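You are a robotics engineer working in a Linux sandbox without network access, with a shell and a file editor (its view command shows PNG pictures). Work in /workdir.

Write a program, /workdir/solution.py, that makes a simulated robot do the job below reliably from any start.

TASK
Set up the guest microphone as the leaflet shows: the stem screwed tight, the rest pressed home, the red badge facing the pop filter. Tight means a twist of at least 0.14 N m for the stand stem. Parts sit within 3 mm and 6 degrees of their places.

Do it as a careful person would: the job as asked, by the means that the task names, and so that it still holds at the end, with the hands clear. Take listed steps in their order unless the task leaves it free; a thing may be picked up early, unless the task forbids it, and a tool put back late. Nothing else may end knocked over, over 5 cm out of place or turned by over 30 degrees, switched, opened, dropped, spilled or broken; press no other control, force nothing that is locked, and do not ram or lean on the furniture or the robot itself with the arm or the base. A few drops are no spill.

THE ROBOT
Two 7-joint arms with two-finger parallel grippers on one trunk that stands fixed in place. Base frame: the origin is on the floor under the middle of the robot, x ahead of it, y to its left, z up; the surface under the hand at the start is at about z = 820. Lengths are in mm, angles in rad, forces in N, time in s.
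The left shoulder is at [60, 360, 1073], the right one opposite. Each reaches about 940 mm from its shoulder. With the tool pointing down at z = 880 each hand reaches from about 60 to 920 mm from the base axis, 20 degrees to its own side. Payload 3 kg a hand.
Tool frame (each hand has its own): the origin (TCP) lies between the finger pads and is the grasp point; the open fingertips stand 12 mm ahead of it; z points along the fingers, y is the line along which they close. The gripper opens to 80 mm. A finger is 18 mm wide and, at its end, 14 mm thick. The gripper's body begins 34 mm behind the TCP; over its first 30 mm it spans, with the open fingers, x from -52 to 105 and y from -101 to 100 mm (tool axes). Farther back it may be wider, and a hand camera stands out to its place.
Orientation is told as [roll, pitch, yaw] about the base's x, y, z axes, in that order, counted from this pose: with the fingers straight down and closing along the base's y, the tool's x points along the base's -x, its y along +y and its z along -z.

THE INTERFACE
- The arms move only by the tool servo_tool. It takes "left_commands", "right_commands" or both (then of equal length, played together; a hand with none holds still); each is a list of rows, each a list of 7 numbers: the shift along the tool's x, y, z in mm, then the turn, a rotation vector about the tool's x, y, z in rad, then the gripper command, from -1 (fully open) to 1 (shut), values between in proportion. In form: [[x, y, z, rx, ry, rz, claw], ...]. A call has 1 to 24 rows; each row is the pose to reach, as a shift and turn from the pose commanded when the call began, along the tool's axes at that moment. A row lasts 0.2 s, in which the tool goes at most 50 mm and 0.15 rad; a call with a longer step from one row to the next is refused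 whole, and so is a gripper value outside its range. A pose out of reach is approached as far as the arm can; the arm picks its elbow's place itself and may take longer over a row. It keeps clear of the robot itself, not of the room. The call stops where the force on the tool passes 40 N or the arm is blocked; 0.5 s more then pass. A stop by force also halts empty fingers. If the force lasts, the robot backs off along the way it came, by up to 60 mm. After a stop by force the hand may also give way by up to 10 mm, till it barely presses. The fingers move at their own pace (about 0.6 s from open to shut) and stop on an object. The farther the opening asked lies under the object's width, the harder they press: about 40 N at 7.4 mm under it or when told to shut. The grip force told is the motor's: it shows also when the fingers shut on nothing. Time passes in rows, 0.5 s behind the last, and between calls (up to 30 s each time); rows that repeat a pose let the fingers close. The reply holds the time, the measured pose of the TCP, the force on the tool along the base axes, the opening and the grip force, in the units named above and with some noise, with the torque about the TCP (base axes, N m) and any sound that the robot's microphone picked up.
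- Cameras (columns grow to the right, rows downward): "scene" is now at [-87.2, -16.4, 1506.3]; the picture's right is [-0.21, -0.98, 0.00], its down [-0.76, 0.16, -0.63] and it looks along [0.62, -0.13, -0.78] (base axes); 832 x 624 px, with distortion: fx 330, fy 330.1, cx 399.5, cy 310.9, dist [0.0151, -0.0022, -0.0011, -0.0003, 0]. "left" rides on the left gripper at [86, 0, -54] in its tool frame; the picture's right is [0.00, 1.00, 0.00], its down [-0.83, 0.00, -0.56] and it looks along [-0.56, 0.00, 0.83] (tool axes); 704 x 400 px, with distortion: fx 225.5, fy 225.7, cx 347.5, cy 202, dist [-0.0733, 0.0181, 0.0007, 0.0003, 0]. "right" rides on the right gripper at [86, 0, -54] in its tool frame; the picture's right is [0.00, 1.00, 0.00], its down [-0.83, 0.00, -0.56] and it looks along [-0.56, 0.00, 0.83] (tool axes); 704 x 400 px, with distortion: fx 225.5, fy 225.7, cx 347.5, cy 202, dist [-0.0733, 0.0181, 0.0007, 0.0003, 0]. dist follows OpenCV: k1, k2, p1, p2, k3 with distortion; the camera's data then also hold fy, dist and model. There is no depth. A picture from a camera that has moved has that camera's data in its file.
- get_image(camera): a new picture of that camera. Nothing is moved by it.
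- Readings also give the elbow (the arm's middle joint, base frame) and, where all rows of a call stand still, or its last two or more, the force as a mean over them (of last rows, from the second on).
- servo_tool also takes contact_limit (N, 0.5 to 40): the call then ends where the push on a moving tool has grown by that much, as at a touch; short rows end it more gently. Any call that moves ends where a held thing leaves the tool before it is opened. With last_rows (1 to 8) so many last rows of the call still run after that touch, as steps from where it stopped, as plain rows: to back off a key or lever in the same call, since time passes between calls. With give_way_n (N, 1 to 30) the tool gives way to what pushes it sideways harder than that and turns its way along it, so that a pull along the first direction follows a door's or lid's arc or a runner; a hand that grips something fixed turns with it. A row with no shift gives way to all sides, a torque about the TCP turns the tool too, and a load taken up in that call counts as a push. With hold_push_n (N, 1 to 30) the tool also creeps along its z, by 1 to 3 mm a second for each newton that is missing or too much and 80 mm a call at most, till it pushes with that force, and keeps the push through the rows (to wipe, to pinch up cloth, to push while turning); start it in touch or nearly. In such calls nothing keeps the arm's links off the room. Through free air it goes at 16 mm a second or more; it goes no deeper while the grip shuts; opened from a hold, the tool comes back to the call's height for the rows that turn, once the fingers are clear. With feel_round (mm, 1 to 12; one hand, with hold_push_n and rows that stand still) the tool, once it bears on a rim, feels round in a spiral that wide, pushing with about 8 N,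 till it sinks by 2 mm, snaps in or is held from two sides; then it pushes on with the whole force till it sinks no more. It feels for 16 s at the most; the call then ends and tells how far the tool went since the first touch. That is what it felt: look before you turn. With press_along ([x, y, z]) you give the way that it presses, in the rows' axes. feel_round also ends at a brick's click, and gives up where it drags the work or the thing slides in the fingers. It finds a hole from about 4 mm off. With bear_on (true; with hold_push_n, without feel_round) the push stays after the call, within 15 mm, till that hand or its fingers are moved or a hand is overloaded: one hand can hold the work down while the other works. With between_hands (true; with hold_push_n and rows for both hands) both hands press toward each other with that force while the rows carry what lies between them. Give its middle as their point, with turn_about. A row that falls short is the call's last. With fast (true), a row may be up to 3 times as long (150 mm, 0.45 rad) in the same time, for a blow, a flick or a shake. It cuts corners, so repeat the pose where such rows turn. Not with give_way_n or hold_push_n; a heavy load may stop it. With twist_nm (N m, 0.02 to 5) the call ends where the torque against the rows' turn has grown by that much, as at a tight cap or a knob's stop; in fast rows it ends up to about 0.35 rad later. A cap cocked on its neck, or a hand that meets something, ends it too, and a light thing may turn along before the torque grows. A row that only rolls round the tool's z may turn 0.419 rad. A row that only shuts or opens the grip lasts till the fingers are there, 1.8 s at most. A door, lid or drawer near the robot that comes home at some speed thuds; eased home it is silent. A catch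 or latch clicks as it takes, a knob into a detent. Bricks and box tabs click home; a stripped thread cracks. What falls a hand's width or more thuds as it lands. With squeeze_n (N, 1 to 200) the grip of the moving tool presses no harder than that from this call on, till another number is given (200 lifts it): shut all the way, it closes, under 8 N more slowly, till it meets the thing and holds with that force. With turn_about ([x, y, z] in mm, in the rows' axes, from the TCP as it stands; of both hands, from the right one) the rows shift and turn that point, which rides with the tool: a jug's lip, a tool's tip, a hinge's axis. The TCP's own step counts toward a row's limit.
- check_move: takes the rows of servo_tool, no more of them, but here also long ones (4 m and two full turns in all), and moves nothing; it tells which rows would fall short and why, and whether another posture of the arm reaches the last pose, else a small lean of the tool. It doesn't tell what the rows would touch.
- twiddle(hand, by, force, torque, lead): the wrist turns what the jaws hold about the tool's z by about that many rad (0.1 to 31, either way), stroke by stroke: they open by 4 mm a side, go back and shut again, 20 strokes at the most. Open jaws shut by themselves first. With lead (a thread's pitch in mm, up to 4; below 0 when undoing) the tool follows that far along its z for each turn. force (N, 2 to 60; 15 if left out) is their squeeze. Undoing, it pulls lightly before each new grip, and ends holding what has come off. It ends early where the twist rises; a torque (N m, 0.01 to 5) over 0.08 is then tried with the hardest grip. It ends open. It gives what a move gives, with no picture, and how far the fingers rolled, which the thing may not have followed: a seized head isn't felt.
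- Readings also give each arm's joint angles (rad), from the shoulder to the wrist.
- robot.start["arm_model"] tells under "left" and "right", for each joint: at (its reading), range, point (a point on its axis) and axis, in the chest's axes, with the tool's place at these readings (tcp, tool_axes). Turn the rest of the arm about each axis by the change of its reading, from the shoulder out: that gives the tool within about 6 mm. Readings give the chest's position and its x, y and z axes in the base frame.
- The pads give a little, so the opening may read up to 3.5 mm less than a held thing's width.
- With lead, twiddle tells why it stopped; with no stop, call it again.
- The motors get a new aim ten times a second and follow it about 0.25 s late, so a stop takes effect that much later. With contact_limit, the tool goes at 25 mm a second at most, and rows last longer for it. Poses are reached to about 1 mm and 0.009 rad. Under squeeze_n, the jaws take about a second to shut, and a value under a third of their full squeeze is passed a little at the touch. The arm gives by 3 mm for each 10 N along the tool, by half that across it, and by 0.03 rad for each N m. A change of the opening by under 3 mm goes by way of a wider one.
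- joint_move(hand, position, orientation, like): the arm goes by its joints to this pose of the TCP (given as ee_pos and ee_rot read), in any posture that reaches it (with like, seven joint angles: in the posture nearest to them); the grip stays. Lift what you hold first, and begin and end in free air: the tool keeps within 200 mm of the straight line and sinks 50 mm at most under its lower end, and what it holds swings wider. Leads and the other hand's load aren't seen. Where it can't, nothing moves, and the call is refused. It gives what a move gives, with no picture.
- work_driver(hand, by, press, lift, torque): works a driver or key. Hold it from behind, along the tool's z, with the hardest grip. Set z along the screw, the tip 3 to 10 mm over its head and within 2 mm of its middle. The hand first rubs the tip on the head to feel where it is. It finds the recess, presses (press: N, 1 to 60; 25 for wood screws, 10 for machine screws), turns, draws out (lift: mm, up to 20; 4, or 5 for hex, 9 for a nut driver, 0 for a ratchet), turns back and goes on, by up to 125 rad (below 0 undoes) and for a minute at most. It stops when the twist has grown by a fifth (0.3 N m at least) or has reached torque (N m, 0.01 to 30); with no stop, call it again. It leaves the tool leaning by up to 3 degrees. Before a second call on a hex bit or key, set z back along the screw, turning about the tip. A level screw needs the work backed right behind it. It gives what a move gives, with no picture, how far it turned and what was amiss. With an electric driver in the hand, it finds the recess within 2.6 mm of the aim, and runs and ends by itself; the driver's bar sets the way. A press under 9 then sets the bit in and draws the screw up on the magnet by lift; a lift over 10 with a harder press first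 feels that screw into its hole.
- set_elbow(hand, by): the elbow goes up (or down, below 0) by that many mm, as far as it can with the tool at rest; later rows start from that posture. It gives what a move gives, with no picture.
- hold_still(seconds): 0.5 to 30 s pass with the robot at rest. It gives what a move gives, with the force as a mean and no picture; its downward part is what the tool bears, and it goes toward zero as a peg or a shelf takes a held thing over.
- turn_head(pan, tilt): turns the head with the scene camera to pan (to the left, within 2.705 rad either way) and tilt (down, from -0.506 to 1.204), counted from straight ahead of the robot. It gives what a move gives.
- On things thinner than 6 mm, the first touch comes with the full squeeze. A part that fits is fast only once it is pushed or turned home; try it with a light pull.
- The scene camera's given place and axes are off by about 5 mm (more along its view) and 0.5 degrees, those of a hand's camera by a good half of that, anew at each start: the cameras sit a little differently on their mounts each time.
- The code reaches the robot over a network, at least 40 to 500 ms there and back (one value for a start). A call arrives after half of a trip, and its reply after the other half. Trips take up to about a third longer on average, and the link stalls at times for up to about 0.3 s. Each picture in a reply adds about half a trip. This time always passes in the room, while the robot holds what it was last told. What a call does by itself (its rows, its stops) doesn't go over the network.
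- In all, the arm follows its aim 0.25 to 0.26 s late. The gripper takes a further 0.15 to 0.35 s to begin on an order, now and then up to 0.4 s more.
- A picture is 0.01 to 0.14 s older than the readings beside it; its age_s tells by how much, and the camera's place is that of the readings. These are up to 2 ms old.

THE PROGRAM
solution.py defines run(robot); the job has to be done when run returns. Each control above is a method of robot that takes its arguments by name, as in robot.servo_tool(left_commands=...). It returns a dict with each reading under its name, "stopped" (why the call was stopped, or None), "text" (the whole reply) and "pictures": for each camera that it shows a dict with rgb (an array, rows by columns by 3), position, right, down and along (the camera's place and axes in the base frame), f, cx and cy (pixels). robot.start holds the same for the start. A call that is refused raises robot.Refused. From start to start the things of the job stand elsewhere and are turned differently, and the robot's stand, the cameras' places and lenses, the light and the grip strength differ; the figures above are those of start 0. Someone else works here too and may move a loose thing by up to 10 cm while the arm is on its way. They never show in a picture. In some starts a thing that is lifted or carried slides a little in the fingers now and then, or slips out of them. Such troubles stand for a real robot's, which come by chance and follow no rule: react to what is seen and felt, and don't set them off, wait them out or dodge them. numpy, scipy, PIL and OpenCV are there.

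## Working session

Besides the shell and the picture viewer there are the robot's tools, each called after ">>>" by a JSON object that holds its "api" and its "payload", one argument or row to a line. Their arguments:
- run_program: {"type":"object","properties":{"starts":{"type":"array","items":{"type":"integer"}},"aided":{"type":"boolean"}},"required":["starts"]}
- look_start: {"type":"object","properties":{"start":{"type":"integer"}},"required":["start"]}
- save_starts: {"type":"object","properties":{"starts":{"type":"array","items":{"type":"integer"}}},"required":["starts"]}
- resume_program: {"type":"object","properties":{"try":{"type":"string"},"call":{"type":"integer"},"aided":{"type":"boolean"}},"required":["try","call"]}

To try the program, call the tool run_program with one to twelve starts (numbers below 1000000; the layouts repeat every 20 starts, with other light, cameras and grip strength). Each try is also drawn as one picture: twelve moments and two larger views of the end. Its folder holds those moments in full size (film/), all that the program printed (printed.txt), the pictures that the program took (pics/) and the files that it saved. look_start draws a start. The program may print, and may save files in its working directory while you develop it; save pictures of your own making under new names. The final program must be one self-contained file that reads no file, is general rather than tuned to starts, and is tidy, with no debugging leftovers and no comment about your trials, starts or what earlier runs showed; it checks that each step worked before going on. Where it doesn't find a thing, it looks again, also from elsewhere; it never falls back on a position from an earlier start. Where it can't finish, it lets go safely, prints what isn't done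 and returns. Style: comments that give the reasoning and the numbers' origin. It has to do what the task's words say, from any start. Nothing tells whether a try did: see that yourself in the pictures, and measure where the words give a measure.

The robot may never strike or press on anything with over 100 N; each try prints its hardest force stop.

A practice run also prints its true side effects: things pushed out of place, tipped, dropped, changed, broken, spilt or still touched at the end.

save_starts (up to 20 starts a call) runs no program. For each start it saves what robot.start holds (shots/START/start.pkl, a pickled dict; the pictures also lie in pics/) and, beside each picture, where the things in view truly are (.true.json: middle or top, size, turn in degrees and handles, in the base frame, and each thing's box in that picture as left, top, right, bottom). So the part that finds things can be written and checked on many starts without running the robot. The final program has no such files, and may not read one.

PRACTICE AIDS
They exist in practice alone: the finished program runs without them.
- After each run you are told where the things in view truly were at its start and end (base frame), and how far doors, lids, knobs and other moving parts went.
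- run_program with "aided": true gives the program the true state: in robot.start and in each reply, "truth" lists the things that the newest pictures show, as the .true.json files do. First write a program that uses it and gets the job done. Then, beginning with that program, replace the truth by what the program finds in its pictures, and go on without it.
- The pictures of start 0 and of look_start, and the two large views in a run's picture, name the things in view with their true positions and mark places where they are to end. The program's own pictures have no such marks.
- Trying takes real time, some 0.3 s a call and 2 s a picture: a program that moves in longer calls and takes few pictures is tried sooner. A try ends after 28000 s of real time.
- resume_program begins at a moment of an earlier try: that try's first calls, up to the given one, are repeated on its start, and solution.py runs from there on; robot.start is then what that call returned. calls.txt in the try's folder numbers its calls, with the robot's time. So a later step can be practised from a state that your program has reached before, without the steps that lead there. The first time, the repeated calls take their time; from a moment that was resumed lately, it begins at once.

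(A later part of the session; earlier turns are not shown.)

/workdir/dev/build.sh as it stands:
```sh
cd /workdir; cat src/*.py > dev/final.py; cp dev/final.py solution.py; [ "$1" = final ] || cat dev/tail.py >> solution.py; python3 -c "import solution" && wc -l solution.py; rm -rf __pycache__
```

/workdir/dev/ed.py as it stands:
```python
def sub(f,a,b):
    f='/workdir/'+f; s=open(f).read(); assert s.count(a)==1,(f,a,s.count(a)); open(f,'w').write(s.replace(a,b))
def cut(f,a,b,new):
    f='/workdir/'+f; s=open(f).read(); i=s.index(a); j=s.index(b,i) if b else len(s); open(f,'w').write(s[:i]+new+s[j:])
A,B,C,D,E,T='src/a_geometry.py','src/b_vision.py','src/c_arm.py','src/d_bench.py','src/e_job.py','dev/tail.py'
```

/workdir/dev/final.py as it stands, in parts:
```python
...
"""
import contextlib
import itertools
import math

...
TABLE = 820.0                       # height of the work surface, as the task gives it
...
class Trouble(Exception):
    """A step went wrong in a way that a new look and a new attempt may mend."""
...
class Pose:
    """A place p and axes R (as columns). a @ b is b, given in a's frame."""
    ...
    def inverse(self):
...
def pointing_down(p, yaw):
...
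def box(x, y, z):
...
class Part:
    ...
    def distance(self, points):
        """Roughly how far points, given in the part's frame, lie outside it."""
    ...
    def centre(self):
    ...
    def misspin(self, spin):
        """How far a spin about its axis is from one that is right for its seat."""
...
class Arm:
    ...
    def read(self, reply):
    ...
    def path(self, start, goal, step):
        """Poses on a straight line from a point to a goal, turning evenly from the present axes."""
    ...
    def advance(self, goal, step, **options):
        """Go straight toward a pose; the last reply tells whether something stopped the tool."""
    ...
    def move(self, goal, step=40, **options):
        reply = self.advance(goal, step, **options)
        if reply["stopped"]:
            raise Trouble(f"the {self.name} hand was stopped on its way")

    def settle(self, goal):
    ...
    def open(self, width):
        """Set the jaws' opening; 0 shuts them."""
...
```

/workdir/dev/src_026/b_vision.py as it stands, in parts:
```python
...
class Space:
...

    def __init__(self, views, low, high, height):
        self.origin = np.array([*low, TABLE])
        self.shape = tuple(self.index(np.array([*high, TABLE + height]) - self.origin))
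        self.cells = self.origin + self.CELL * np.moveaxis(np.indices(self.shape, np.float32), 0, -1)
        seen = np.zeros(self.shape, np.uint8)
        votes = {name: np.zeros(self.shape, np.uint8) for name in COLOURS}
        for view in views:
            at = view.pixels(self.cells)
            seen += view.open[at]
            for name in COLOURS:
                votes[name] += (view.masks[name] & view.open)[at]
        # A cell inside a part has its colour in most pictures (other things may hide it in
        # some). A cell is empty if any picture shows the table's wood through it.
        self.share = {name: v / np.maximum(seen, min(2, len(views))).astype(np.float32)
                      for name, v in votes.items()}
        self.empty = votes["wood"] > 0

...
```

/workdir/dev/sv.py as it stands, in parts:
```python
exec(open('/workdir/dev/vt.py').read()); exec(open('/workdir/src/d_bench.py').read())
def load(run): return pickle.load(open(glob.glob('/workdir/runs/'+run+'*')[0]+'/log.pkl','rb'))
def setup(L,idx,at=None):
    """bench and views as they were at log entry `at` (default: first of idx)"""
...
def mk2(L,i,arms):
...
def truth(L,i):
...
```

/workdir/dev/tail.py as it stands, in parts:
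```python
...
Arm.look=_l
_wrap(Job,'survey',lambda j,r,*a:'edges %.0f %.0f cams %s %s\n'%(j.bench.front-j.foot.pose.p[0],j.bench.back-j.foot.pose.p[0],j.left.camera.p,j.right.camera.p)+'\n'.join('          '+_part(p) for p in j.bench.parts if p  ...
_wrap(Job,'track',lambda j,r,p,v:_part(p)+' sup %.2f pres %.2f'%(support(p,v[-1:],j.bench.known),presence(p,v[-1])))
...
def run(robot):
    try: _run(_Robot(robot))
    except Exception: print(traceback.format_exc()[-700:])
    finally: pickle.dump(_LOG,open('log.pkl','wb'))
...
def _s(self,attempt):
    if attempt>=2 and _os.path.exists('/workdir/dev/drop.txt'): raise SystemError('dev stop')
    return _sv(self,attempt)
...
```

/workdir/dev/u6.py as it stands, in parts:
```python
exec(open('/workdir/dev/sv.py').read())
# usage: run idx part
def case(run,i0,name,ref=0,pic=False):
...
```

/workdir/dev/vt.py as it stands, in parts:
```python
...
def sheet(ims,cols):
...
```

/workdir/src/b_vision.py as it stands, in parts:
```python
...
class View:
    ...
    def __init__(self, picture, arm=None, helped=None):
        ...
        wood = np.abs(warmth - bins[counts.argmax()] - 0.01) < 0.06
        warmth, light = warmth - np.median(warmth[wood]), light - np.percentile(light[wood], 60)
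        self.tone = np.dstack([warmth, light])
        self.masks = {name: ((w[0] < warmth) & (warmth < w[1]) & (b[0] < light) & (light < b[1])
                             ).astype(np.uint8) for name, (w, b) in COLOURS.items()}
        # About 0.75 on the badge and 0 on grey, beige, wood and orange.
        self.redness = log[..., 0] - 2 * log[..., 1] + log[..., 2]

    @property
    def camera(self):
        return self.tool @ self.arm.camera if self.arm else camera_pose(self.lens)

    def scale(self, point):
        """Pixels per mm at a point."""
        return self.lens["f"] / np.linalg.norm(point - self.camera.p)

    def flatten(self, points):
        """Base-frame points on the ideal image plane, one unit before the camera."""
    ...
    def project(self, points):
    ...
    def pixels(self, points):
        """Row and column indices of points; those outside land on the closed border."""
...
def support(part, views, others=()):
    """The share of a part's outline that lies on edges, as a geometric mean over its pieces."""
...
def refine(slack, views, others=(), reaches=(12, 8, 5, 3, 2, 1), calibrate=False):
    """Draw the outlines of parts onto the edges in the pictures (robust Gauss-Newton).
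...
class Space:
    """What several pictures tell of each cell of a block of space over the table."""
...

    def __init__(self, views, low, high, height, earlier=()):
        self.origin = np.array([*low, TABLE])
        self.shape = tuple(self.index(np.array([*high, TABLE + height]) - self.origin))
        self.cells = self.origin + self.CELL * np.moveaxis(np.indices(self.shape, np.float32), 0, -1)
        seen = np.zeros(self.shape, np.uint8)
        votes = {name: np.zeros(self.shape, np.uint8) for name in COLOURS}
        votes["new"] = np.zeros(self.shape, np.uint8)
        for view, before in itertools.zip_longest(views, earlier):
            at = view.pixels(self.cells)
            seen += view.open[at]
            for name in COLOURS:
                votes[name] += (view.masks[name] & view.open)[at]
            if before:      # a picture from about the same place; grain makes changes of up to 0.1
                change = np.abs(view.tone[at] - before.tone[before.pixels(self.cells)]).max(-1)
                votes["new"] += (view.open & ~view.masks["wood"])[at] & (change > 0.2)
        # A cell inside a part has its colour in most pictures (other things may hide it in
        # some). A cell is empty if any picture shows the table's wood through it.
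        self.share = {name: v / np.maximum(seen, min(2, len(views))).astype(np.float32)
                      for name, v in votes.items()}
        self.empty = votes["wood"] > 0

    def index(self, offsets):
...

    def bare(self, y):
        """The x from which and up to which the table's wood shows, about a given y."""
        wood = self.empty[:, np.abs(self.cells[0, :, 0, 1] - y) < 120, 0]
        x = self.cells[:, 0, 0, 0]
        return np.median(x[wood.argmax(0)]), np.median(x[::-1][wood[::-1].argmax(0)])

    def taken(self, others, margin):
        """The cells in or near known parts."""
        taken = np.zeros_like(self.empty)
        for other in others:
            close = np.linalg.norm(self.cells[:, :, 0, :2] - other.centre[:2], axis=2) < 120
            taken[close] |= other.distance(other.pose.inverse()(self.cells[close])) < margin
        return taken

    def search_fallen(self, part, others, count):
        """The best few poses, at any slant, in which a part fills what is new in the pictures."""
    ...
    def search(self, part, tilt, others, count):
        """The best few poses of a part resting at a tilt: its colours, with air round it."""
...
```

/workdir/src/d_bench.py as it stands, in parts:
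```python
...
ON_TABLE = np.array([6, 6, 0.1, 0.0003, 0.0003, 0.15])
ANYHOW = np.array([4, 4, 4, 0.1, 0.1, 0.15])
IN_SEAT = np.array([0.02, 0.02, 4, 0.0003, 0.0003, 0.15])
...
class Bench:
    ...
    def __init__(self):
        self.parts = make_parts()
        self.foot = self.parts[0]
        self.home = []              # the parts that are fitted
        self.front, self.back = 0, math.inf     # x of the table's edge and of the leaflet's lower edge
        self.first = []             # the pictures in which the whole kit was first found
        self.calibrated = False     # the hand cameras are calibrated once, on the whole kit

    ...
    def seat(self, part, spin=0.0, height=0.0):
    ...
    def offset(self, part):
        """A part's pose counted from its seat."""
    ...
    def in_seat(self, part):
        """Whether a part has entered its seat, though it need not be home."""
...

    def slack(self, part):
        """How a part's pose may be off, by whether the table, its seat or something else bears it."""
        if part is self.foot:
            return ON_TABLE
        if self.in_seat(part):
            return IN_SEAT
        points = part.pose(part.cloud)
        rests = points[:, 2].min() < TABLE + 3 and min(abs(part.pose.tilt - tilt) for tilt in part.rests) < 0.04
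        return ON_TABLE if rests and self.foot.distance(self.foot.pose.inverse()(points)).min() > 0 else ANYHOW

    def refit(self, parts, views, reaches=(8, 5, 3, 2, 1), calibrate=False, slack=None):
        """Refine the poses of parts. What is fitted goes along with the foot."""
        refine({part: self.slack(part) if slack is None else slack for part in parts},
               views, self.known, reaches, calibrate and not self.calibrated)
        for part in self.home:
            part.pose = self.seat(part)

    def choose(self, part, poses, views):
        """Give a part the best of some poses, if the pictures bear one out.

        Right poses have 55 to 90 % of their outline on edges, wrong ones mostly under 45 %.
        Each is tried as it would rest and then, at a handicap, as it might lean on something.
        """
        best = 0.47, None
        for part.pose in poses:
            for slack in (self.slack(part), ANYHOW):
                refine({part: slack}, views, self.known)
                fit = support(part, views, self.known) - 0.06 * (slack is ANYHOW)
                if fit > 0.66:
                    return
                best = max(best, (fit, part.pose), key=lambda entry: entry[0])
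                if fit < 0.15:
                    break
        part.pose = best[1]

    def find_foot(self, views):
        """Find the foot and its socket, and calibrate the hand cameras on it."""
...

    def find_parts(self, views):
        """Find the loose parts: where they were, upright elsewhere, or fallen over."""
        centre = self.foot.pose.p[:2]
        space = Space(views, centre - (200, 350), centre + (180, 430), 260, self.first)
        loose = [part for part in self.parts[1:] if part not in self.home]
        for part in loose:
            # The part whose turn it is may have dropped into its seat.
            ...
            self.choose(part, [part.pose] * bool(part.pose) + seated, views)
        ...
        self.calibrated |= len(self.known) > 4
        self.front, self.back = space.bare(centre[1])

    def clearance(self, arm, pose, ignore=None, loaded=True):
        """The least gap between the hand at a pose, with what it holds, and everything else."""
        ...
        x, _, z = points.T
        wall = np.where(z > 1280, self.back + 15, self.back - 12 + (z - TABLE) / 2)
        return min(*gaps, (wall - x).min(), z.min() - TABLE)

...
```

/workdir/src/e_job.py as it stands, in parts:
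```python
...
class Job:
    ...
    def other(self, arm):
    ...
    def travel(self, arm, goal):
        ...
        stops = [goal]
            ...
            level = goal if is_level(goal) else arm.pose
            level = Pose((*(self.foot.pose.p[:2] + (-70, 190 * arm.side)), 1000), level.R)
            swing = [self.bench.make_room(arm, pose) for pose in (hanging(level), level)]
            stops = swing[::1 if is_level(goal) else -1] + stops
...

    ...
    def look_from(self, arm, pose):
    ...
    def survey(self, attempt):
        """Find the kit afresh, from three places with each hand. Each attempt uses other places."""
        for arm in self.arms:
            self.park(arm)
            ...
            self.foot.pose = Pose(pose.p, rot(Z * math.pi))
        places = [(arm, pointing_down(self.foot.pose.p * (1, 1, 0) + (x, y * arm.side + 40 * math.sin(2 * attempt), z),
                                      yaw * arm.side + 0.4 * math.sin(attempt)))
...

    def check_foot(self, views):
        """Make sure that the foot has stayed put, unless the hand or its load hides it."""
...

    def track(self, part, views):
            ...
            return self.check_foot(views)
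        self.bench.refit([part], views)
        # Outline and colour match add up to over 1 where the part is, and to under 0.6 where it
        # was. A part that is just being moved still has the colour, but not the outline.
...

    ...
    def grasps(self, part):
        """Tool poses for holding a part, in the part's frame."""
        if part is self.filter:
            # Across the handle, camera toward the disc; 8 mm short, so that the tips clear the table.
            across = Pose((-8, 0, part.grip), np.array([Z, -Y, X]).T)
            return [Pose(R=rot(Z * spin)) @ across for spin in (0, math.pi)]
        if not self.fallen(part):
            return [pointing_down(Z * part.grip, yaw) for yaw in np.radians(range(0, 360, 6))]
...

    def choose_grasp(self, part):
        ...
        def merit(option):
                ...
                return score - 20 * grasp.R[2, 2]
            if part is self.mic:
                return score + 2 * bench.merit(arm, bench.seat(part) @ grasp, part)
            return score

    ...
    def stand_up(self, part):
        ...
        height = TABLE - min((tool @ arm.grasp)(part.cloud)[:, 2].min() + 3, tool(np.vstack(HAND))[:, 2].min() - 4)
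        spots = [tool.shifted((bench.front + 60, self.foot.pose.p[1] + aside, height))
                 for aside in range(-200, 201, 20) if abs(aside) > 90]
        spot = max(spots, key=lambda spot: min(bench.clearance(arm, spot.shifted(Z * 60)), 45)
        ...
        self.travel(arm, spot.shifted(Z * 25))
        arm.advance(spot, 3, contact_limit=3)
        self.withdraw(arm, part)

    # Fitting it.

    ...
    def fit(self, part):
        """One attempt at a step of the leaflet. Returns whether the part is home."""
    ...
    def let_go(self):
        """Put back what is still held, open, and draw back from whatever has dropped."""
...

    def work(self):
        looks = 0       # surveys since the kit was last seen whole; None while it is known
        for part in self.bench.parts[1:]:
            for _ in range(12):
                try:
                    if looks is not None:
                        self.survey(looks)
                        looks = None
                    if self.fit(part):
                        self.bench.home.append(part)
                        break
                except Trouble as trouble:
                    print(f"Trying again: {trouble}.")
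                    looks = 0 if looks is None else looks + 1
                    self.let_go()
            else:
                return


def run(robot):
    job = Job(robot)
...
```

```bash
cd /workdir && python3 - <<'EOF'
exec(open('dev/ed.py').read())
cut(B,'    def bare(self','    def taken','''    def bare(self, middle):
        """The least and the greatest x and y at which the table's wood shows about a point."""
        wood, (x, y) = self.empty[:, :, 0], (self.cells[:, 0, 0, 0], self.cells[0, :, 0, 1])
        strips = (x, wood[:, np.abs(y - middle[1]) < 120]), (y, wood[np.abs(x - middle[0]) < 120].T)
        return ([np.median(at[strip.argmax(0)]) for at, strip in strips],
                [np.median(at[::-1][strip[::-1].argmax(0)]) for at, strip in strips])

''')
sub(D,'''        self.front, self.back = 0, math.inf     # x of the table's edge and of the leaflet's lower edge
        self.first = []             # the pictures in which the whole kit was first found
''','''        self.low, self.high = [-2000] * 2, [2000] * 2       # the table's x and y, up to the leaflet
        self.first = self.latest = []       # the first and the latest pictures of the whole kit
''')
sub(D,"self.back + 15, self.back - 12","self.high[0] + 15, self.high[0] - 12")
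sub(D,"        self.front, self.back = space.bare(centre[1])\n","")
sub(D,"        loose = [part","        if not self.first:\n            self.low, self.high = space.bare(centre)\n        loose = [part")
sub(E,"bench.front + 60","bench.low[0] + 60")
sub(T,"j.bench.front-j.foot.pose.p[0],j.bench.back-j.foot.pose.p[0]","j.bench.low[0]-j.foot.pose.p[0],j.bench.high[0]-j.foot.pose.p[0]")
cut(D,'    def slack(self','    def refit','''    def gap(self, part):
        """How far a part is from the nearest other one; below 0 where they overlap."""
        points = part.pose(part.cloud)
        return min(other.distance(other.pose.inverse()(points)).min() for other in self.known if other is not part)

    def height(self, part):
        return part.pose(part.cloud)[:, 2].min() - TABLE

    def possible(self, part):
        """Whether a part could be at rest as its pose has it. What is on the stand may sink in."""
        if math.hypot(*self.offset(part).p[:2]) < 15 and -3 < self.offset(part).p[2] < part.entry + 8:
            return True
        on_table = (np.clip(part.centre[:2], self.low, self.high) - part.centre[:2])
        return np.abs(on_table).max() < 15 and -3.5 < min(self.gap(part), self.height(part)) < 4

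    def slack(self, part):
        """How a part's pose may be off, by whether the table, its seat or something else bears it."""
        if part is self.foot:
            return ON_TABLE
        if self.in_seat(part):
            return IN_SEAT
        rests = abs(self.height(part)) < 3 and min(abs(part.pose.tilt - tilt) for tilt in part.rests) < 0.04
        return ON_TABLE if rests and self.gap(part) > 0 else ANYHOW

''')
sub(D,"fit = support(part, views, self.known) - 0.06 * (slack is ANYHOW)","fit = support(part, views, self.known) * self.possible(part) - 0.06 * (slack is ANYHOW)")
sub(D,"                if fit < 0.15:\n","                if -0.01 < fit < 0.15:\n")
EOF
cat > dev/u2.py <<'EOF'
exec(open('/workdir/dev/sv.py').read())
# every logged survey: found from the state the program was in ("+" skips the first surveys)
skip='+' in sys.argv
for d in sorted(sum([glob.glob('/workdir/runs/'+a+'*') for a in sys.argv[1:] if a!='+'],[])):
    L=load(d.split('/')[-1]); idx=[i for i,e in enumerate(L) if e['tag']=='survey' and e['cam']!='scene']; seen=set()
    k=0
    while k+6<=len(idx):
        if [L[i]['cam'] for i in idx[k:k+6]]!=['left']*3+['right']*3: k+=1; continue
        g=idx[k:k+6]; first=k==0; k+=6; T=truth(L,g[-1]); key=str([t and np.round(np.array(t['centre'])/6) for t in T.values()])
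        if key in seen or (first and skip): continue
        seen.add(key); b,V,A=setup(L,g); t0=time.time()
        if not first:
            for n,a in A.items(): a.camera=Pose(*[e for e in L[6:] if e['cam']==n][0]['camera'])
            b.calibrated=True; b.first=[mk2(L,i,A) for i in range(6)]; c=b.foot.pose.p[:2]
            b.low,b.high=Space(b.first,c-(200,350),c+(180,430),8).bare(c)
        try: b.find_foot(V); b.find_parts(V)
        except Trouble as t: print(d[-8:],g[0],t); continue
        out=[]
        for p in b.parts:
            if p in b.home: continue
            t=T[p.name]; e=p.pose and np.linalg.norm(p.centre-t['centre'])
            if not first and p.pose and e<2.2 and t['tilt'] in (0,90) and p is not b.parts[len(b.home)+1]: continue
            out.append(p.name[:5]+(' NONE(t%d,z%d)'%(t['tilt'],t['centre'][2]) if not p.pose else ' %.1f/%.2f(t%.0f:%d)'%(e,support(p,V,b.known),math.degrees(p.pose.tilt),t['tilt'])))
        print(d[-12:].replace('_start',' '),g[0],'%.0fs'%(time.time()-t0),' '.join(out),*([np.array(b.low)-b.foot.pose.p[:2],np.array(b.high)-b.foot.pose.p[:2]] if first else []),flush=True)
EOF
(python3 dev/u2.py 027 > view/o1.txt 2>&1 &); python3 dev/u2.py + 026 023_start117 024_start117 023_start119; sleep 100; cat view/o1.txt
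```

```text
023 117 51 28s pop f NONE(t95,z837)
023 117 77 6s pop f 1.5/0.66(t95:95)
023 119 22 20s micro 1.2/0.64(t0:0)
023 119 56 26s pop f NONE(t2,z954)
024 117 8 15s stem 0.9/0.65(t78:82)
026 100 8 30s stem NONE(t91,z832)
026 101 8 14s stem 1.1/0.68(t1:0)
026 101 26 7s shock 0.4/0.79(t0:0)
026 101 41 7s micro 1.1/0.74(t0:0)
026 103 8 14s stem 1.5/0.70(t93:95)
026 104 8 7s stem 0.6/0.70(t0:0)
026 104 26 20s shock 6.4/0.59(t64:88)
026 104 34 5s shock 0.3/0.79(t1:0)
027 106 0 8s foot 0.1/0.85(t0:0) stem 0.6/0.76(t0:0) shock 0.2/0.86(t0:0) micro 0.6/0.79(t0:0) foam  0.4/0.93(t0:0) pop f 0.4/0.66(t90:90) [-152.1 -274. ] [131.9 426. ]
027 106 8 31s stem NONE(t0,z35)
027 107 0 10s foot 0.2/0.82(t0:0) stem 0.9/0.71(t0:0) shock 0.4/0.89(t0:0) micro 1.1/0.74(t0:0) foam  0.9/0.83(t0:0) pop f 0.3/0.68(t90:90) [-151.9 -274. ] [140.1 426. ]
027 107 19 11s shock 1.3/0.77(t64:63)
027 107 27 5s shock 1.3/0.81(t0:0)
027 107 48 6s foam  0.5/0.87(t0:0)
027 107 62 11s pop f 1.2/0.68(t90:90)
027 108 0 10s foot 0.2/0.81(t0:0) stem 0.9/0.69(t0:0) shock 0.8/0.82(t0:0) micro 0.3/0.74(t0:0) foam  0.9/0.83(t0:0) pop f 0.6/0.67(t90:90) [-152.  -278.1] [132.  425.9]
027 108 8 30s stem NONE(t107,z836)
027 108 30 32s stem NONE(t90,z13)
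027 109 0 8s foot 0.6/0.80(t0:0) stem 0.6/0.71(t0:0) shock 1.0/0.86(t0:0) micro 1.2/0.75(t0:0) foam  0.8/0.86(t0:0) pop f 0.6/0.71(t90:90) [-147.9 -274. ] [136.1 426. ]
027 109 16 16s stem 1.2/0.59(t90:90)
```

```bash
cd /workdir && cat > dev/u7.py <<'EOF'
exec(open('/workdir/dev/u6.py').read().split("if __name__")[0])
ims=[case(*c,pic=True) for c in [('027_start108',8,'stem'),('027_start109',16,'stem'),('027_start107',19,'shock mount'),('027_start107',62,'pop filter')]]
sheet(ims,2)
EOF
python3 dev/u7.py
```

```text
027_start108 stem [359.0, -147.0, 836.0] 107 1.8 1.8 s
   [-1.7 -2.6  0.2] 84 -> [-0.8 -2.9 -4.2] 80 sup 0.39
   [-1.  -1.4  1.3] 61 -> [ 0.4 -0.8 -4.6] 54 sup 0.42
   [ 3.1  2.5 -1.2] 99 -> [ 1.1 -3.5 -9.9] 109 sup 0.52
   [-0.4 -4.6 -4.3] 74 -> [ 3.2 -1.  -7.6] 58 sup 0.43
   [ 9.7 14.   2.1] 107 -> [13.1 15.8 -1.2] 100 sup 0.39
027_start109 stem [669.0, -64.0, 833.0] 90 1.7 2.0 s
   [-0.8 -3.  -1.2] 90 -> [-0.7 -1.3 -0.6] 83 sup 0.63
   [-1.3 -1.4  3. ] 79 -> [ 5.6 -0.7  5.3] 79 sup 0.53
   [4.  1.2 0.1] 85 -> [10.4  0.9 -0.2] 83 sup 0.54
   [-0.9 -2.   1.2] 102 -> [2.4 0.6 2.1] 119 sup 0.42
   [ 2.2 -3.5 -0.9] 71 -> [ 8.6 -2.7  2.6] 69 sup 0.50
027_start107 shock mount [618.0, 134.0, 843.0] 63 1.8 1.7 s
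   [-1.1 -0.2  3.1] 67 -> [-1.4  0.2  0.5] 63 sup 0.77
   [-6.7  6.5 -1.1] 58 -> [-5.   6.4 -3.4] 54 sup 0.52
   [-1.1  3.9  4.9] 165 -> [-4.7 -1.7  5.1] 167 sup 0.57
   [1.8 2.8 0.5] 78 -> [-0.9  0.9  0.3] 65 sup 0.78
   [-12.4  -2.7   7.9] 120 -> [-13.1  -4.2   6.9] 121 sup 0.50
027_start107 pop filter [432.0, 184.0, 827.0] 90 1.6 2.0 s
   [169.6 272.1 117.5] 88 -> [171.9 271.3 117.9] 89 sup 0.22
   [142.8 252.1 127.7] 92 -> [142.7 252.1 128.9] 91 sup 0.18
   [ 344.8 -305.1  221.4] 91 -> [ 349.1 -304.7  220.6] 91 sup 0.18
   [ -40.8 -674.8    8.9] 84 -> [ -40.9 -672.9    7.9] 83 sup 0.13
   [-1.4 -3.   4.4] 88 -> [ 0.6 -1.5 -2.7] 93 sup 0.55
```

View /workdir/view/a.png

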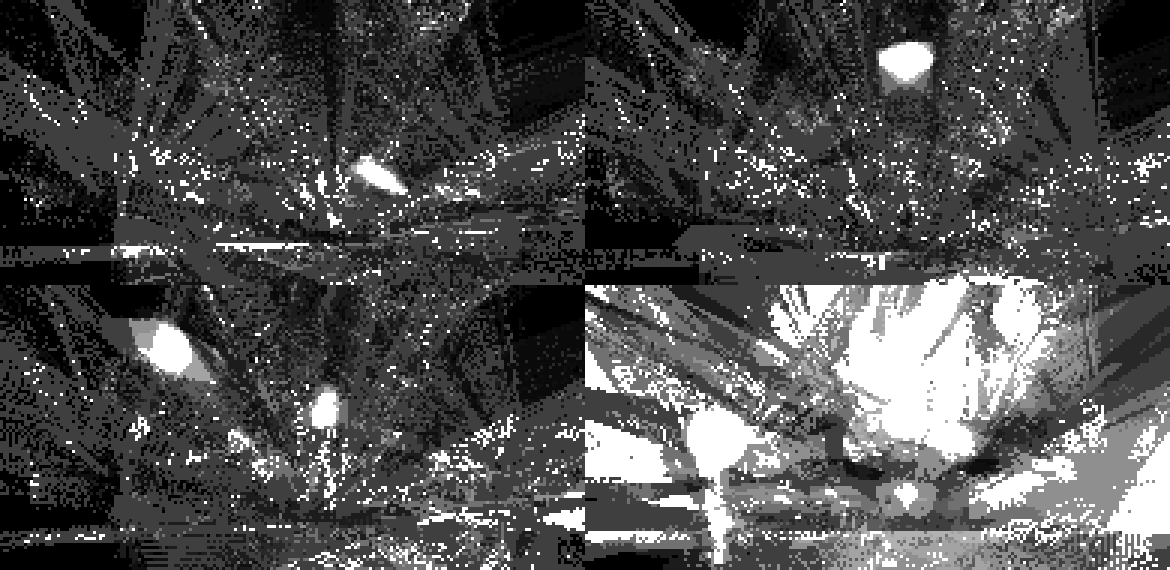

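```bash
cd /workdir && python3 - <<'EOF'
exec(open('dev/ed.py').read())
sub(A,"import contextlib\n","import contextlib\nimport copy\n")
sub(B,'''    @property
    def camera(self):''','''    def since(self, before):
        """A copy that shows only what has come into view since a picture from the same place."""
        square = (self.camera @ Pose(Z * 300))(box((-200, 200), (-150, 150), [0]))
        shift = cv2.getPerspectiveTransform(*(view.project(square).astype(np.float32) for view in (before, self)))
        change = np.abs(self.tone - cv2.warpPerspective(before.tone, shift, self.open.shape[::-1])).max(2)
        # Grain makes changes of up to 0.1. A shadow on wood is still wood.
        new = cv2.medianBlur((change > 0.2) & ~self.masks["wood"] & 1, 3)
        view = copy.copy(self)
        view.masks = {"new": new, "wood": self.masks["wood"]}
        view.image = cv2.GaussianBlur(np.dstack([new * np.float32(50)] * 3), (0, 0), 1)
        return view

    @property
    def camera(self):''')
cut(B,"    def __init__(self, views, low","        # A cell inside",'''    def __init__(self, views, low, high, height):
        self.origin = np.array([*low, TABLE])
        self.shape = tuple(self.index(np.array([*high, TABLE + height]) - self.origin))
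        self.cells = self.origin + self.CELL * np.moveaxis(np.indices(self.shape, np.float32), 0, -1)
        seen = np.zeros(self.shape, np.uint8)
        votes = {name: np.zeros(self.shape, np.uint8) for name in views[0].masks}
        for view in views:
            at = view.pixels(self.cells)
            seen += view.open[at]
            for name, mask in view.masks.items():
                votes[name] += (mask & view.open)[at]
''')
EOF
cat > dev/u6.py <<'EOF'
exec(open('/workdir/dev/sv.py').read())
def case(run,i0,name,ref=0,pic=False):
    L=load(run); g=list(range(i0,i0+6)); b,V,A=setup(L,g); T=truth(L,g[-1])
    for n,a in A.items(): a.camera=Pose(*[e for e in L[6:] if e['cam']==n][0]['camera'])
    b.calibrated=True; old=[mk2(L,i,A) for i in range(ref,ref+6)]
    p=[q for q in b.parts if q.name==name][0]; p.pose=None; c=b.foot.pose.p[:2]; t0=time.time()
    C=[v.since(o) for v,o in zip(V,old) if math.dist(v.tool.p,o.tool.p)<15]
    S=Space(C,c-(200,350),c+(180,430),260); t1=time.time()
    ps=S.search_fallen(p,b.known,8); print(run,name,T[name]['centre'],T[name]['tilt'],len(C),'%.1f %.1f s'%(t1-t0,time.time()-t1))
    st=lambda:'%s %.0f %.2f'%(p.centre-T[name]['centre'],math.degrees(p.pose.tilt),support(p,V,b.known))
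    for q in ps[:5]:
        p.pose=q; a=st(); refine({p:ANYHOW},C,b.known,(12,8,5,3)); s=st(); refine({p:ANYHOW},V,b.known,(3,2,1,1))
        print('  ',a,'->',s,'->',st())
    if pic: return np.hstack([v.image[::-2,::-2]*5 for v in C][:6:2]).astype(np.uint8)
EOF
cat > dev/u7.py <<'EOF'
exec(open('/workdir/dev/u6.py').read())
ims=[case(*c,pic=True) for c in [('027_start108',8,'stem'),('027_start109',16,'stem'),('027_start107',19,'shock mount'),('027_start107',62,'pop filter')]]
sheet(ims,1)
EOF
python3 dev/u7.py
```

```text
027_start108 stem [359.0, -147.0, 836.0] 107 6 0.6 1.5 s
   [-1.5 -4.8 -3.7] 91 0.29 -> [1.3 1.3 3.3] 101 0.31 -> [ 1.3  2.2 -2.7] 103 0.41
   [ 1.4 -0.6  0.2] 100 0.32 -> [ 0.3 -0.2  1.6] 103 0.42 -> [-0.2 -0.3 -1.8] 107 0.69
   [ 2.6  0.1 -0.5] 66 0.35 -> [1.4 1.2 1.6] 65 0.32 -> [ 0.6  2.1 -1. ] 60 0.46
   [ 0.3 -4.7 -0.8] 107 0.27 -> [-0.4 -1.3  3.7] 110 0.29 -> [-1.4 -2.8  2.9] 111 0.33
   [ 6.3 14.2  5.7] 103 0.35 -> [5.5 8.3 4.7] 98 0.42 -> [5.6 8.8 2.4] 101 0.52
027_start109 stem [669.0, -64.0, 833.0] 90 6 0.6 1.5 s
   [-0.9 -0.4  3. ] 93 0.34 -> [-0.6  0.6  0.2] 87 0.49 -> [-0.7  0.4 -0.9] 90 0.58
   [-1.6 -1.3  2.4] 87 0.43 -> [-0.4 -1.3  0.3] 73 0.44 -> [-1.4 -2.1  1. ] 71 0.48
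   [ 3.2 -1.9 -2.5] 74 0.45 -> [ 2.6 -3.8 -3.6] 69 0.46 -> [ 2.2 -3.5 -4. ] 64 0.49
   [0.4 0.  0.2] 93 0.30 -> [ 0.  -1.4 -0. ] 86 0.36 -> [-0.6 -1.5 -1. ] 80 0.43
   [ 5.3  2.9 -1.1] 87 0.35 -> [-0.1  0.4 -0.4] 86 0.50 -> [-1.  -0.3 -0.4] 86 0.60
027_start107 shock mount [618.0, 134.0, 843.0] 63 6 0.6 1.5 s
   [-8.1  5.3  2.6] 64 0.35 -> [-4.   9.3 -2.8] 60 0.36 -> [-4.5  7.4 -3. ] 57 0.44
   [ 2.2  3.5 -0.4] 72 0.47 -> [-1.2  1.7 -0.5] 65 0.75 -> [-1.   0.8  0.3] 63 0.79
   [-11.6  -1.3   9.4] 121 0.27 -> [-12.1  -4.8   4.9] 116 0.41 -> [-13.7  -4.    6.8] 118 0.50
   [-10.    3.3   2.7] 76 0.44 -> [-9.3  6.9  0.5] 77 0.41 -> [-9.4  6.2  2.3] 75 0.52
   [0.2 4.9 0.2] 71 0.34 -> [-0.6  4.  -0.3] 69 0.49 -> [-0.9  1.3 -0.1] 63 0.76
027_start107 pop filter [432.0, 184.0, 827.0] 90 2 0.2 1.4 s
   [  91.3 -282.7  112.9] 167 0.15 -> [  92.9 -282.7  112.9] 168 0.23 -> [  93.7 -281.8  111.3] 168 0.25
   [  76.1 -296.6  128. ] 19 0.18 -> [  76.8 -295.4  130.5] 22 0.20 -> [  77.3 -294.2  130.9] 23 0.22
   [ 112.8 -214.5   70.9] 131 0.19 -> [ 108.  -215.9   69.5] 130 0.21 -> [ 108.9 -219.4   64.7] 128 0.26
   [  92.8 -290.5  122.8] 169 0.15 -> [  93.1 -288.   129. ] 168 0.22 -> [  93.6 -288.6  128.5] 167 0.22
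   [  77.9 -284.4  118.1] 14 0.14 -> [  77.6 -282.7  121.8] 14 0.20 -> [  77.7 -281.5  122.6] 15 0.23
```

View /workdir/view/a.png

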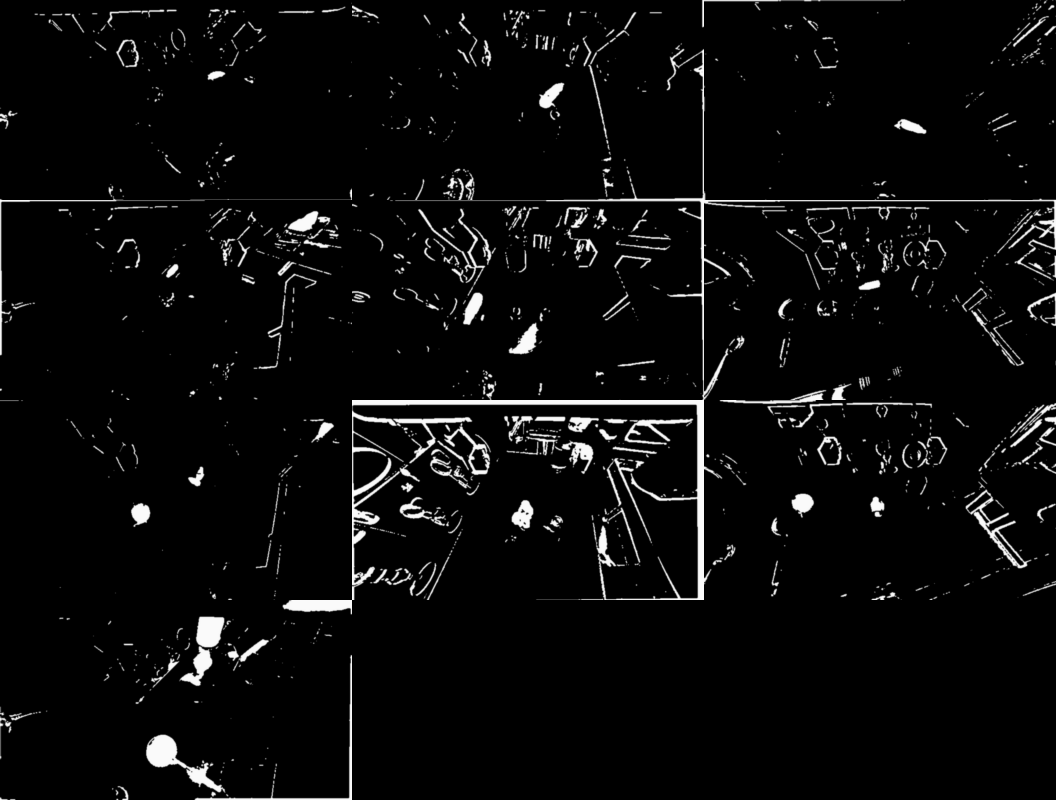

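```bash
cd /workdir && grep -c "out of reach" runs/02[5-7]*/all.txt | grep -v ":0"; python3 - <<'EOF'
exec(open('dev/ed.py').read())
sub(D,'''        self.first = self.latest = []       # the first and the latest pictures of the whole kit
''','''        self.before = self.latest = []      # pictures of the whole kit: before this step, and the latest
''')
sub(D,'''            for slack in (self.slack(part), ANYHOW):
                refine({part: slack}, views, self.known)
''','''            for again, slack in enumerate((self.slack(part), ANYHOW)):
                refine({part: slack}, views, self.known, (12, 8, 5, 3, 2, 1)[3 * (slack is ANYHOW and not again):])
''')
cut(D,"    def find_parts(self","    def clearance",'''    def guesses(self, part, space, changes, count):
        """Poses that a lost part may have: upright, tumbled anyhow, or lying on the table."""
        others = [other for other in self.known if other is not part]
        if not part.rests[0]:
            yield from space.search(part, 0, others, count)
        if changes:
            for part.pose in Space(changes, self.low, self.high, 300).search_fallen(part, others, 2 * count):
                refine({part: ANYHOW}, changes, others, (12, 8, 5, 5, 3, 3))
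                yield part.pose
        for tilt in filter(None, part.rests):
            yield from space.search(part, tilt, others, count)

    def find_parts(self, views):
        """Find the loose parts: where they were, or elsewhere."""
        centre = self.foot.pose.p[:2]
        space = Space(views, centre - (200, 350), centre + (180, 430), 144)
        if not self.latest:
            self.low, self.high = space.bare(centre)
        changes = [view.since(before) for view, before in zip(views, self.before)
                   if math.dist(view.tool.p, before.tool.p) < 15]
        loose = [part for part in self.parts[1:] if part not in self.home]
        for part in loose:
            # The part whose turn it is may have dropped into its seat.
            seated = [self.seat(part, 0, share * part.entry) for share in (0, 0.5, 1) if part is loose[0]]
            self.choose(part, [part.pose] * bool(part.pose) + seated, views)
        # The cameras are calibrated on what is found, which may bring out the rest at a second try.
        for count in (5, 14):
            # Plain, bulky things go first, so that they are not taken for the small shiny stem.
            for part in sorted(loose, key=lambda part: -part.width):
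                if not part.pose:
                    self.choose(part, self.guesses(part, space, changes, count), views)
            if not self.calibrated:
                self.refit(self.known, views, (4, 2, 1, 1), calibrate=True)
        self.calibrated |= len(self.known) > 4

''')
sub(E,"        self.bench.refit([part], views)\n","        # One close picture tells little of depth, which only the table otherwise fixes.\n        self.bench.refit([part], views + self.bench.latest * (self.bench.slack(part) is ANYHOW))\n")
cut(E,"        places = [(arm, pointing_down(self.foot","    def check_foot",'''        # Once the stand grows, the cameras keep farther from it.
        spots = [(-50, 200, 1090, -1.0)] + ([(-115, 30, 1070, 0.25), (-10, 120, 1000, -1.4)] if bench.home else
                                            [(-60, 0, 1070, 0.25), (-10, 10, 990, -1.4)])
        centre = self.foot.pose.p * (1, 1, 0) + Y * 40 * math.sin(2 * attempt)
        places = [(arm, pointing_down(centre + (x, y * arm.side, z), yaw * arm.side + 0.4 * math.sin(attempt)))
                  for arm in self.arms for x, y, z, yaw in spots]
        if bench.before and attempt % 2 == 0:       # the same places as before show what has changed
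            places = [(view.arm, view.tool) for view in bench.before]
        views = [self.look_from(*place) for place in places]
        bench.find_foot(views)
        bench.find_parts(views)
        for part in bench.parts:
            if not part.pose:
                raise Trouble(f"the {part.name} was not found")
        bench.before, bench.latest = bench.before or views, views

''')
sub(E,'''Each attempt uses other places."""
''','''Further attempts use other places."""
        bench = self.bench
''')
cut(E,'    def work(self)','def run(','''    def work(self):
        for part in self.bench.parts[1:]:
            self.bench.before, looks = [], 0
            for _ in range(12):
                try:
                    looks += 1
                    self.survey(looks - 1)
                    looks = 0
                    if self.fit(part):
                        self.bench.home.append(part)
                        break
                except Trouble as trouble:
                    print(f"Trying again: {trouble}.")
                    self.let_go()
            else:
                return


''')
sub(E,'''            level = Pose((*(self.foot.pose.p[:2] + (-70, 190 * arm.side)), 1000), level.R)
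''','''            level = Pose((self.foot.pose.p[0] - 70, (self.foot.pose.p[1] + 190) * arm.side, 1000), level.R)
''')
sub(E,"for aside in range(-200, 201, 20) if abs(aside) > 90]","for aside in range(-200, 241, 20) if abs(aside) > 90]\n        spots = [spot for spot in spots if spot.p[1] * arm.side < 90]       # not under its own shoulder")
sub(E,'''        arm.advance(spot, 3, contact_limit=3)
''','''        arm.advance(spot, 3, contact_limit=3)
        if math.dist(arm.pose.p, spot.p) > 12:
            raise Trouble(f"the {part.name} does not come down on the table")
''')
sub(E,"for spin in (0, math.pi)]\n        if not self.fallen","for spin in np.radians(range(0, 360, 15)) if part.misspin(spin) < 0.6]\n        if not self.fallen")
sub(E,'''            if part is self.mic:
                return score + 2''','''            if part is self.filter:
                return score - 20 * abs(grasp.R[1, 2])
            if part is self.mic:
                return score + 2''')
sub(C,'''        if reply["stopped"]:
            raise Trouble(f"the {self.name} hand was stopped on its way")
''','''        if reply["stopped"] or math.dist(self.pose.p, goal.p) > 30:
            raise Trouble(f"the {self.name} hand was stopped on its way")
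''')
sub(T,"    if attempt>=2 and _os.path.exists('/workdir/dev/drop.txt'): raise SystemError('dev stop')","    if attempt>=2 and _os.path.exists('/workdir/dev/drop.txt'): raise SystemError('dev stop')")
sub(T,"    except Exception: print(","    except SystemError: print('dev stop')\n    except Exception: print(")
sub(T,"for p in j.bench.parts if p not in j.bench.home))","for p in j.bench.parts if p not in j.bench.home))")
EOF
python3 - <<'EOF'
s=open('/workdir/dev/u2.py').read()
s=s.replace("b.calibrated=True; b.first=[mk2(L,i,A) for i in range(6)]; c=b.foot.pose.p[:2]\n            b.low,b.high=Space(b.first,","r=[i for i in idx if L[i]['home']==L[g[0]]['home']][0] if d.split('/')[-1]>'028' else 0\n            b.calibrated=True; b.latest=[mk2(L,i,A) for i in range(6)]; b.before=[mk2(L,i,A) for i in range(r,r+6)]*(r!=g[0]); c=b.foot.pose.p[:2]\n            b.low,b.high=Space(b.latest,")
open('/workdir/dev/u2.py','w').write(s)
EOF
python3 dev/u2.py + 027_start108 027_start109 027_start107; printf 'shock mount,0,70\nmicrophone,10,80\nfoam hood,10,60\npop filter,0,70\n' > dev/drop.txt; sh dev/build.sh
```

```text
runs/025_start102/all.txt:2
runs/025_start105/all.txt:1
runs/025_start110/all.txt:1
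runs/025_start113/all.txt:1
runs/025_start117/all.txt:1
runs/025_start119/all.txt:1
runs/026_start100/all.txt:5
runs/026_start101/all.txt:2
runs/026_start103/all.txt:8
runs/026_start104/all.txt:6
runs/027_start106/all.txt:1
runs/027_start107/all.txt:4
runs/027_start108/all.txt:28
runs/027_start109/all.txt:6
027 107 19 8s shock 1.3/0.78(t64:63)
027 107 27 3s shock 1.3/0.81(t0:0)
027 107 48 4s foam  0.5/0.86(t0:0)
027 107 62 10s pop f 1.2/0.68(t90:90)
027 108 8 13s stem 1.8/0.69(t107:107)
027 108 30 34s stem NONE(t90,z13)
027 109 8 5s stem 1.5/0.69(t0:0)
027 109 16 15s stem 1.1/0.57(t90:90)
1367 solution.py
```

```bash
cd /workdir && grep -h "out of reach" runs/02[5-6]*/all.txt runs/027_start10[679]/all.txt | sed 's/  */ /g; s/approached as far as the arm//' | cut -c1-220 | awk 'NR%4==1' | head -10
```

```text
 390.4 #181 set_elbow right by=300 [381.9, -380.5, 1139.7] [-0. -0. 0.] [ 0.1 -0.8 -0.1 2.6 -0.1 1.3 0. ] [-99.5, -389.8, 1354.9] 79.8 0.1 [0.2, 0.2, 0.9] right hand out of reach,  can: row 1
 476.5 #205 set_elbow right by=300 [382.7, -381.2, 1138.4] [0. 0. 1.] [ 0.2 -0.8 -0.2 2.6 -0.1 1.3 0.1] [-96.6, -411.5, 1354.6] 79.8 0.1 [-0.5, 0.5, 0.9] right hand out of reach,  can: row 1
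 356.3 #143 set_elbow left by=300 [461.1, -114.4, 991.2] [ 0. -0. -65.] [ 0.7 0.3 0.1 1.9 -0.1 1. -0.2] [179.6, 237.8, 1348.6] 80.1 0.1 [-0.1, 0.5, -0.7] left hand out of reach,  can: row 1
 604.6 #293 set_elbow left by=300 [403.6, -62.8, 935.3] [120. 90. -61.] [ 0.7 0.4 0.5 2.4 -2. 1.6 -0.4] [174.8, 202.6, 1336.2] 12.7 32.7 [-0.3, 0.2, 0.0] left hand out of reach,  can: row 1
 269.0 #116 set_elbow right by=300 [411.0, -88.2, 1069.4] [ 0. -0. -36.] [ 0.1 -0.4 0.6 2.4 0.2 1.1 1.1] [8.1, -318.6, 1393.9] 79.6 0.1 [-0.6, -0.7, 0.1] right hand out of reach,  can: row 1
 454.8 #184 set_elbow right by=300 [410.7, -94.8, 1068.6] [ 0. 0. -5.] [ 0.1 -0.4 0.6 2.4 0.2 1.1 0.6] [6.2, -319.9, 1392.7] 79.6 0.0 [0.2, -0.2, 0.3] right hand out of reach,  can: row 1
 603.1 #296 set_elbow left by=300 [556.4, -64.6, 934.6] [-59. 89. 120.] [ 0.5 0.6 0.5 2.2 -2.3 1.4 -0.5] [244.3, 223.6, 1304.3] 12.7 39.2 [-0.5, -0.2, 0.3] left hand out of reach,  can: row 1
 247.2 #116 set_elbow left by=300 [473.6, -156.2, 991.7] [ 0. -1. -81.] [ 0.5 0.4 0.4 1.7 -0.2 1. -0.4] [224.7, 228.2, 1324.0] 79.9 0.0 [0.2, -0.2, 0.3] left hand out of reach,  can: row 1
 678.4 #401 set_elbow right by=300 [381.0, -379.9, 1138.5] [ 0. -0. 1.] [ 0.3 -0.8 -0.3 2.6 -0.2 1.3 0.1] [-97.5, -430.2, 1349.4] 79.6 0.1 [-1.1, 0.5, -0.2] right hand out of reach,  can: row 1
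 524.2 #302 set_elbow left by=300 [539.3, -51.6, 990.9] [ 0. -0. -81.] [ 0.5 0.3 0.2 1.8 -0.1 1. -0.6] [207.3, 261.1, 1344.3] 80.1 0.0 [1.1, -0.3, 0.5] left hand out of reach,  can: row 1
```

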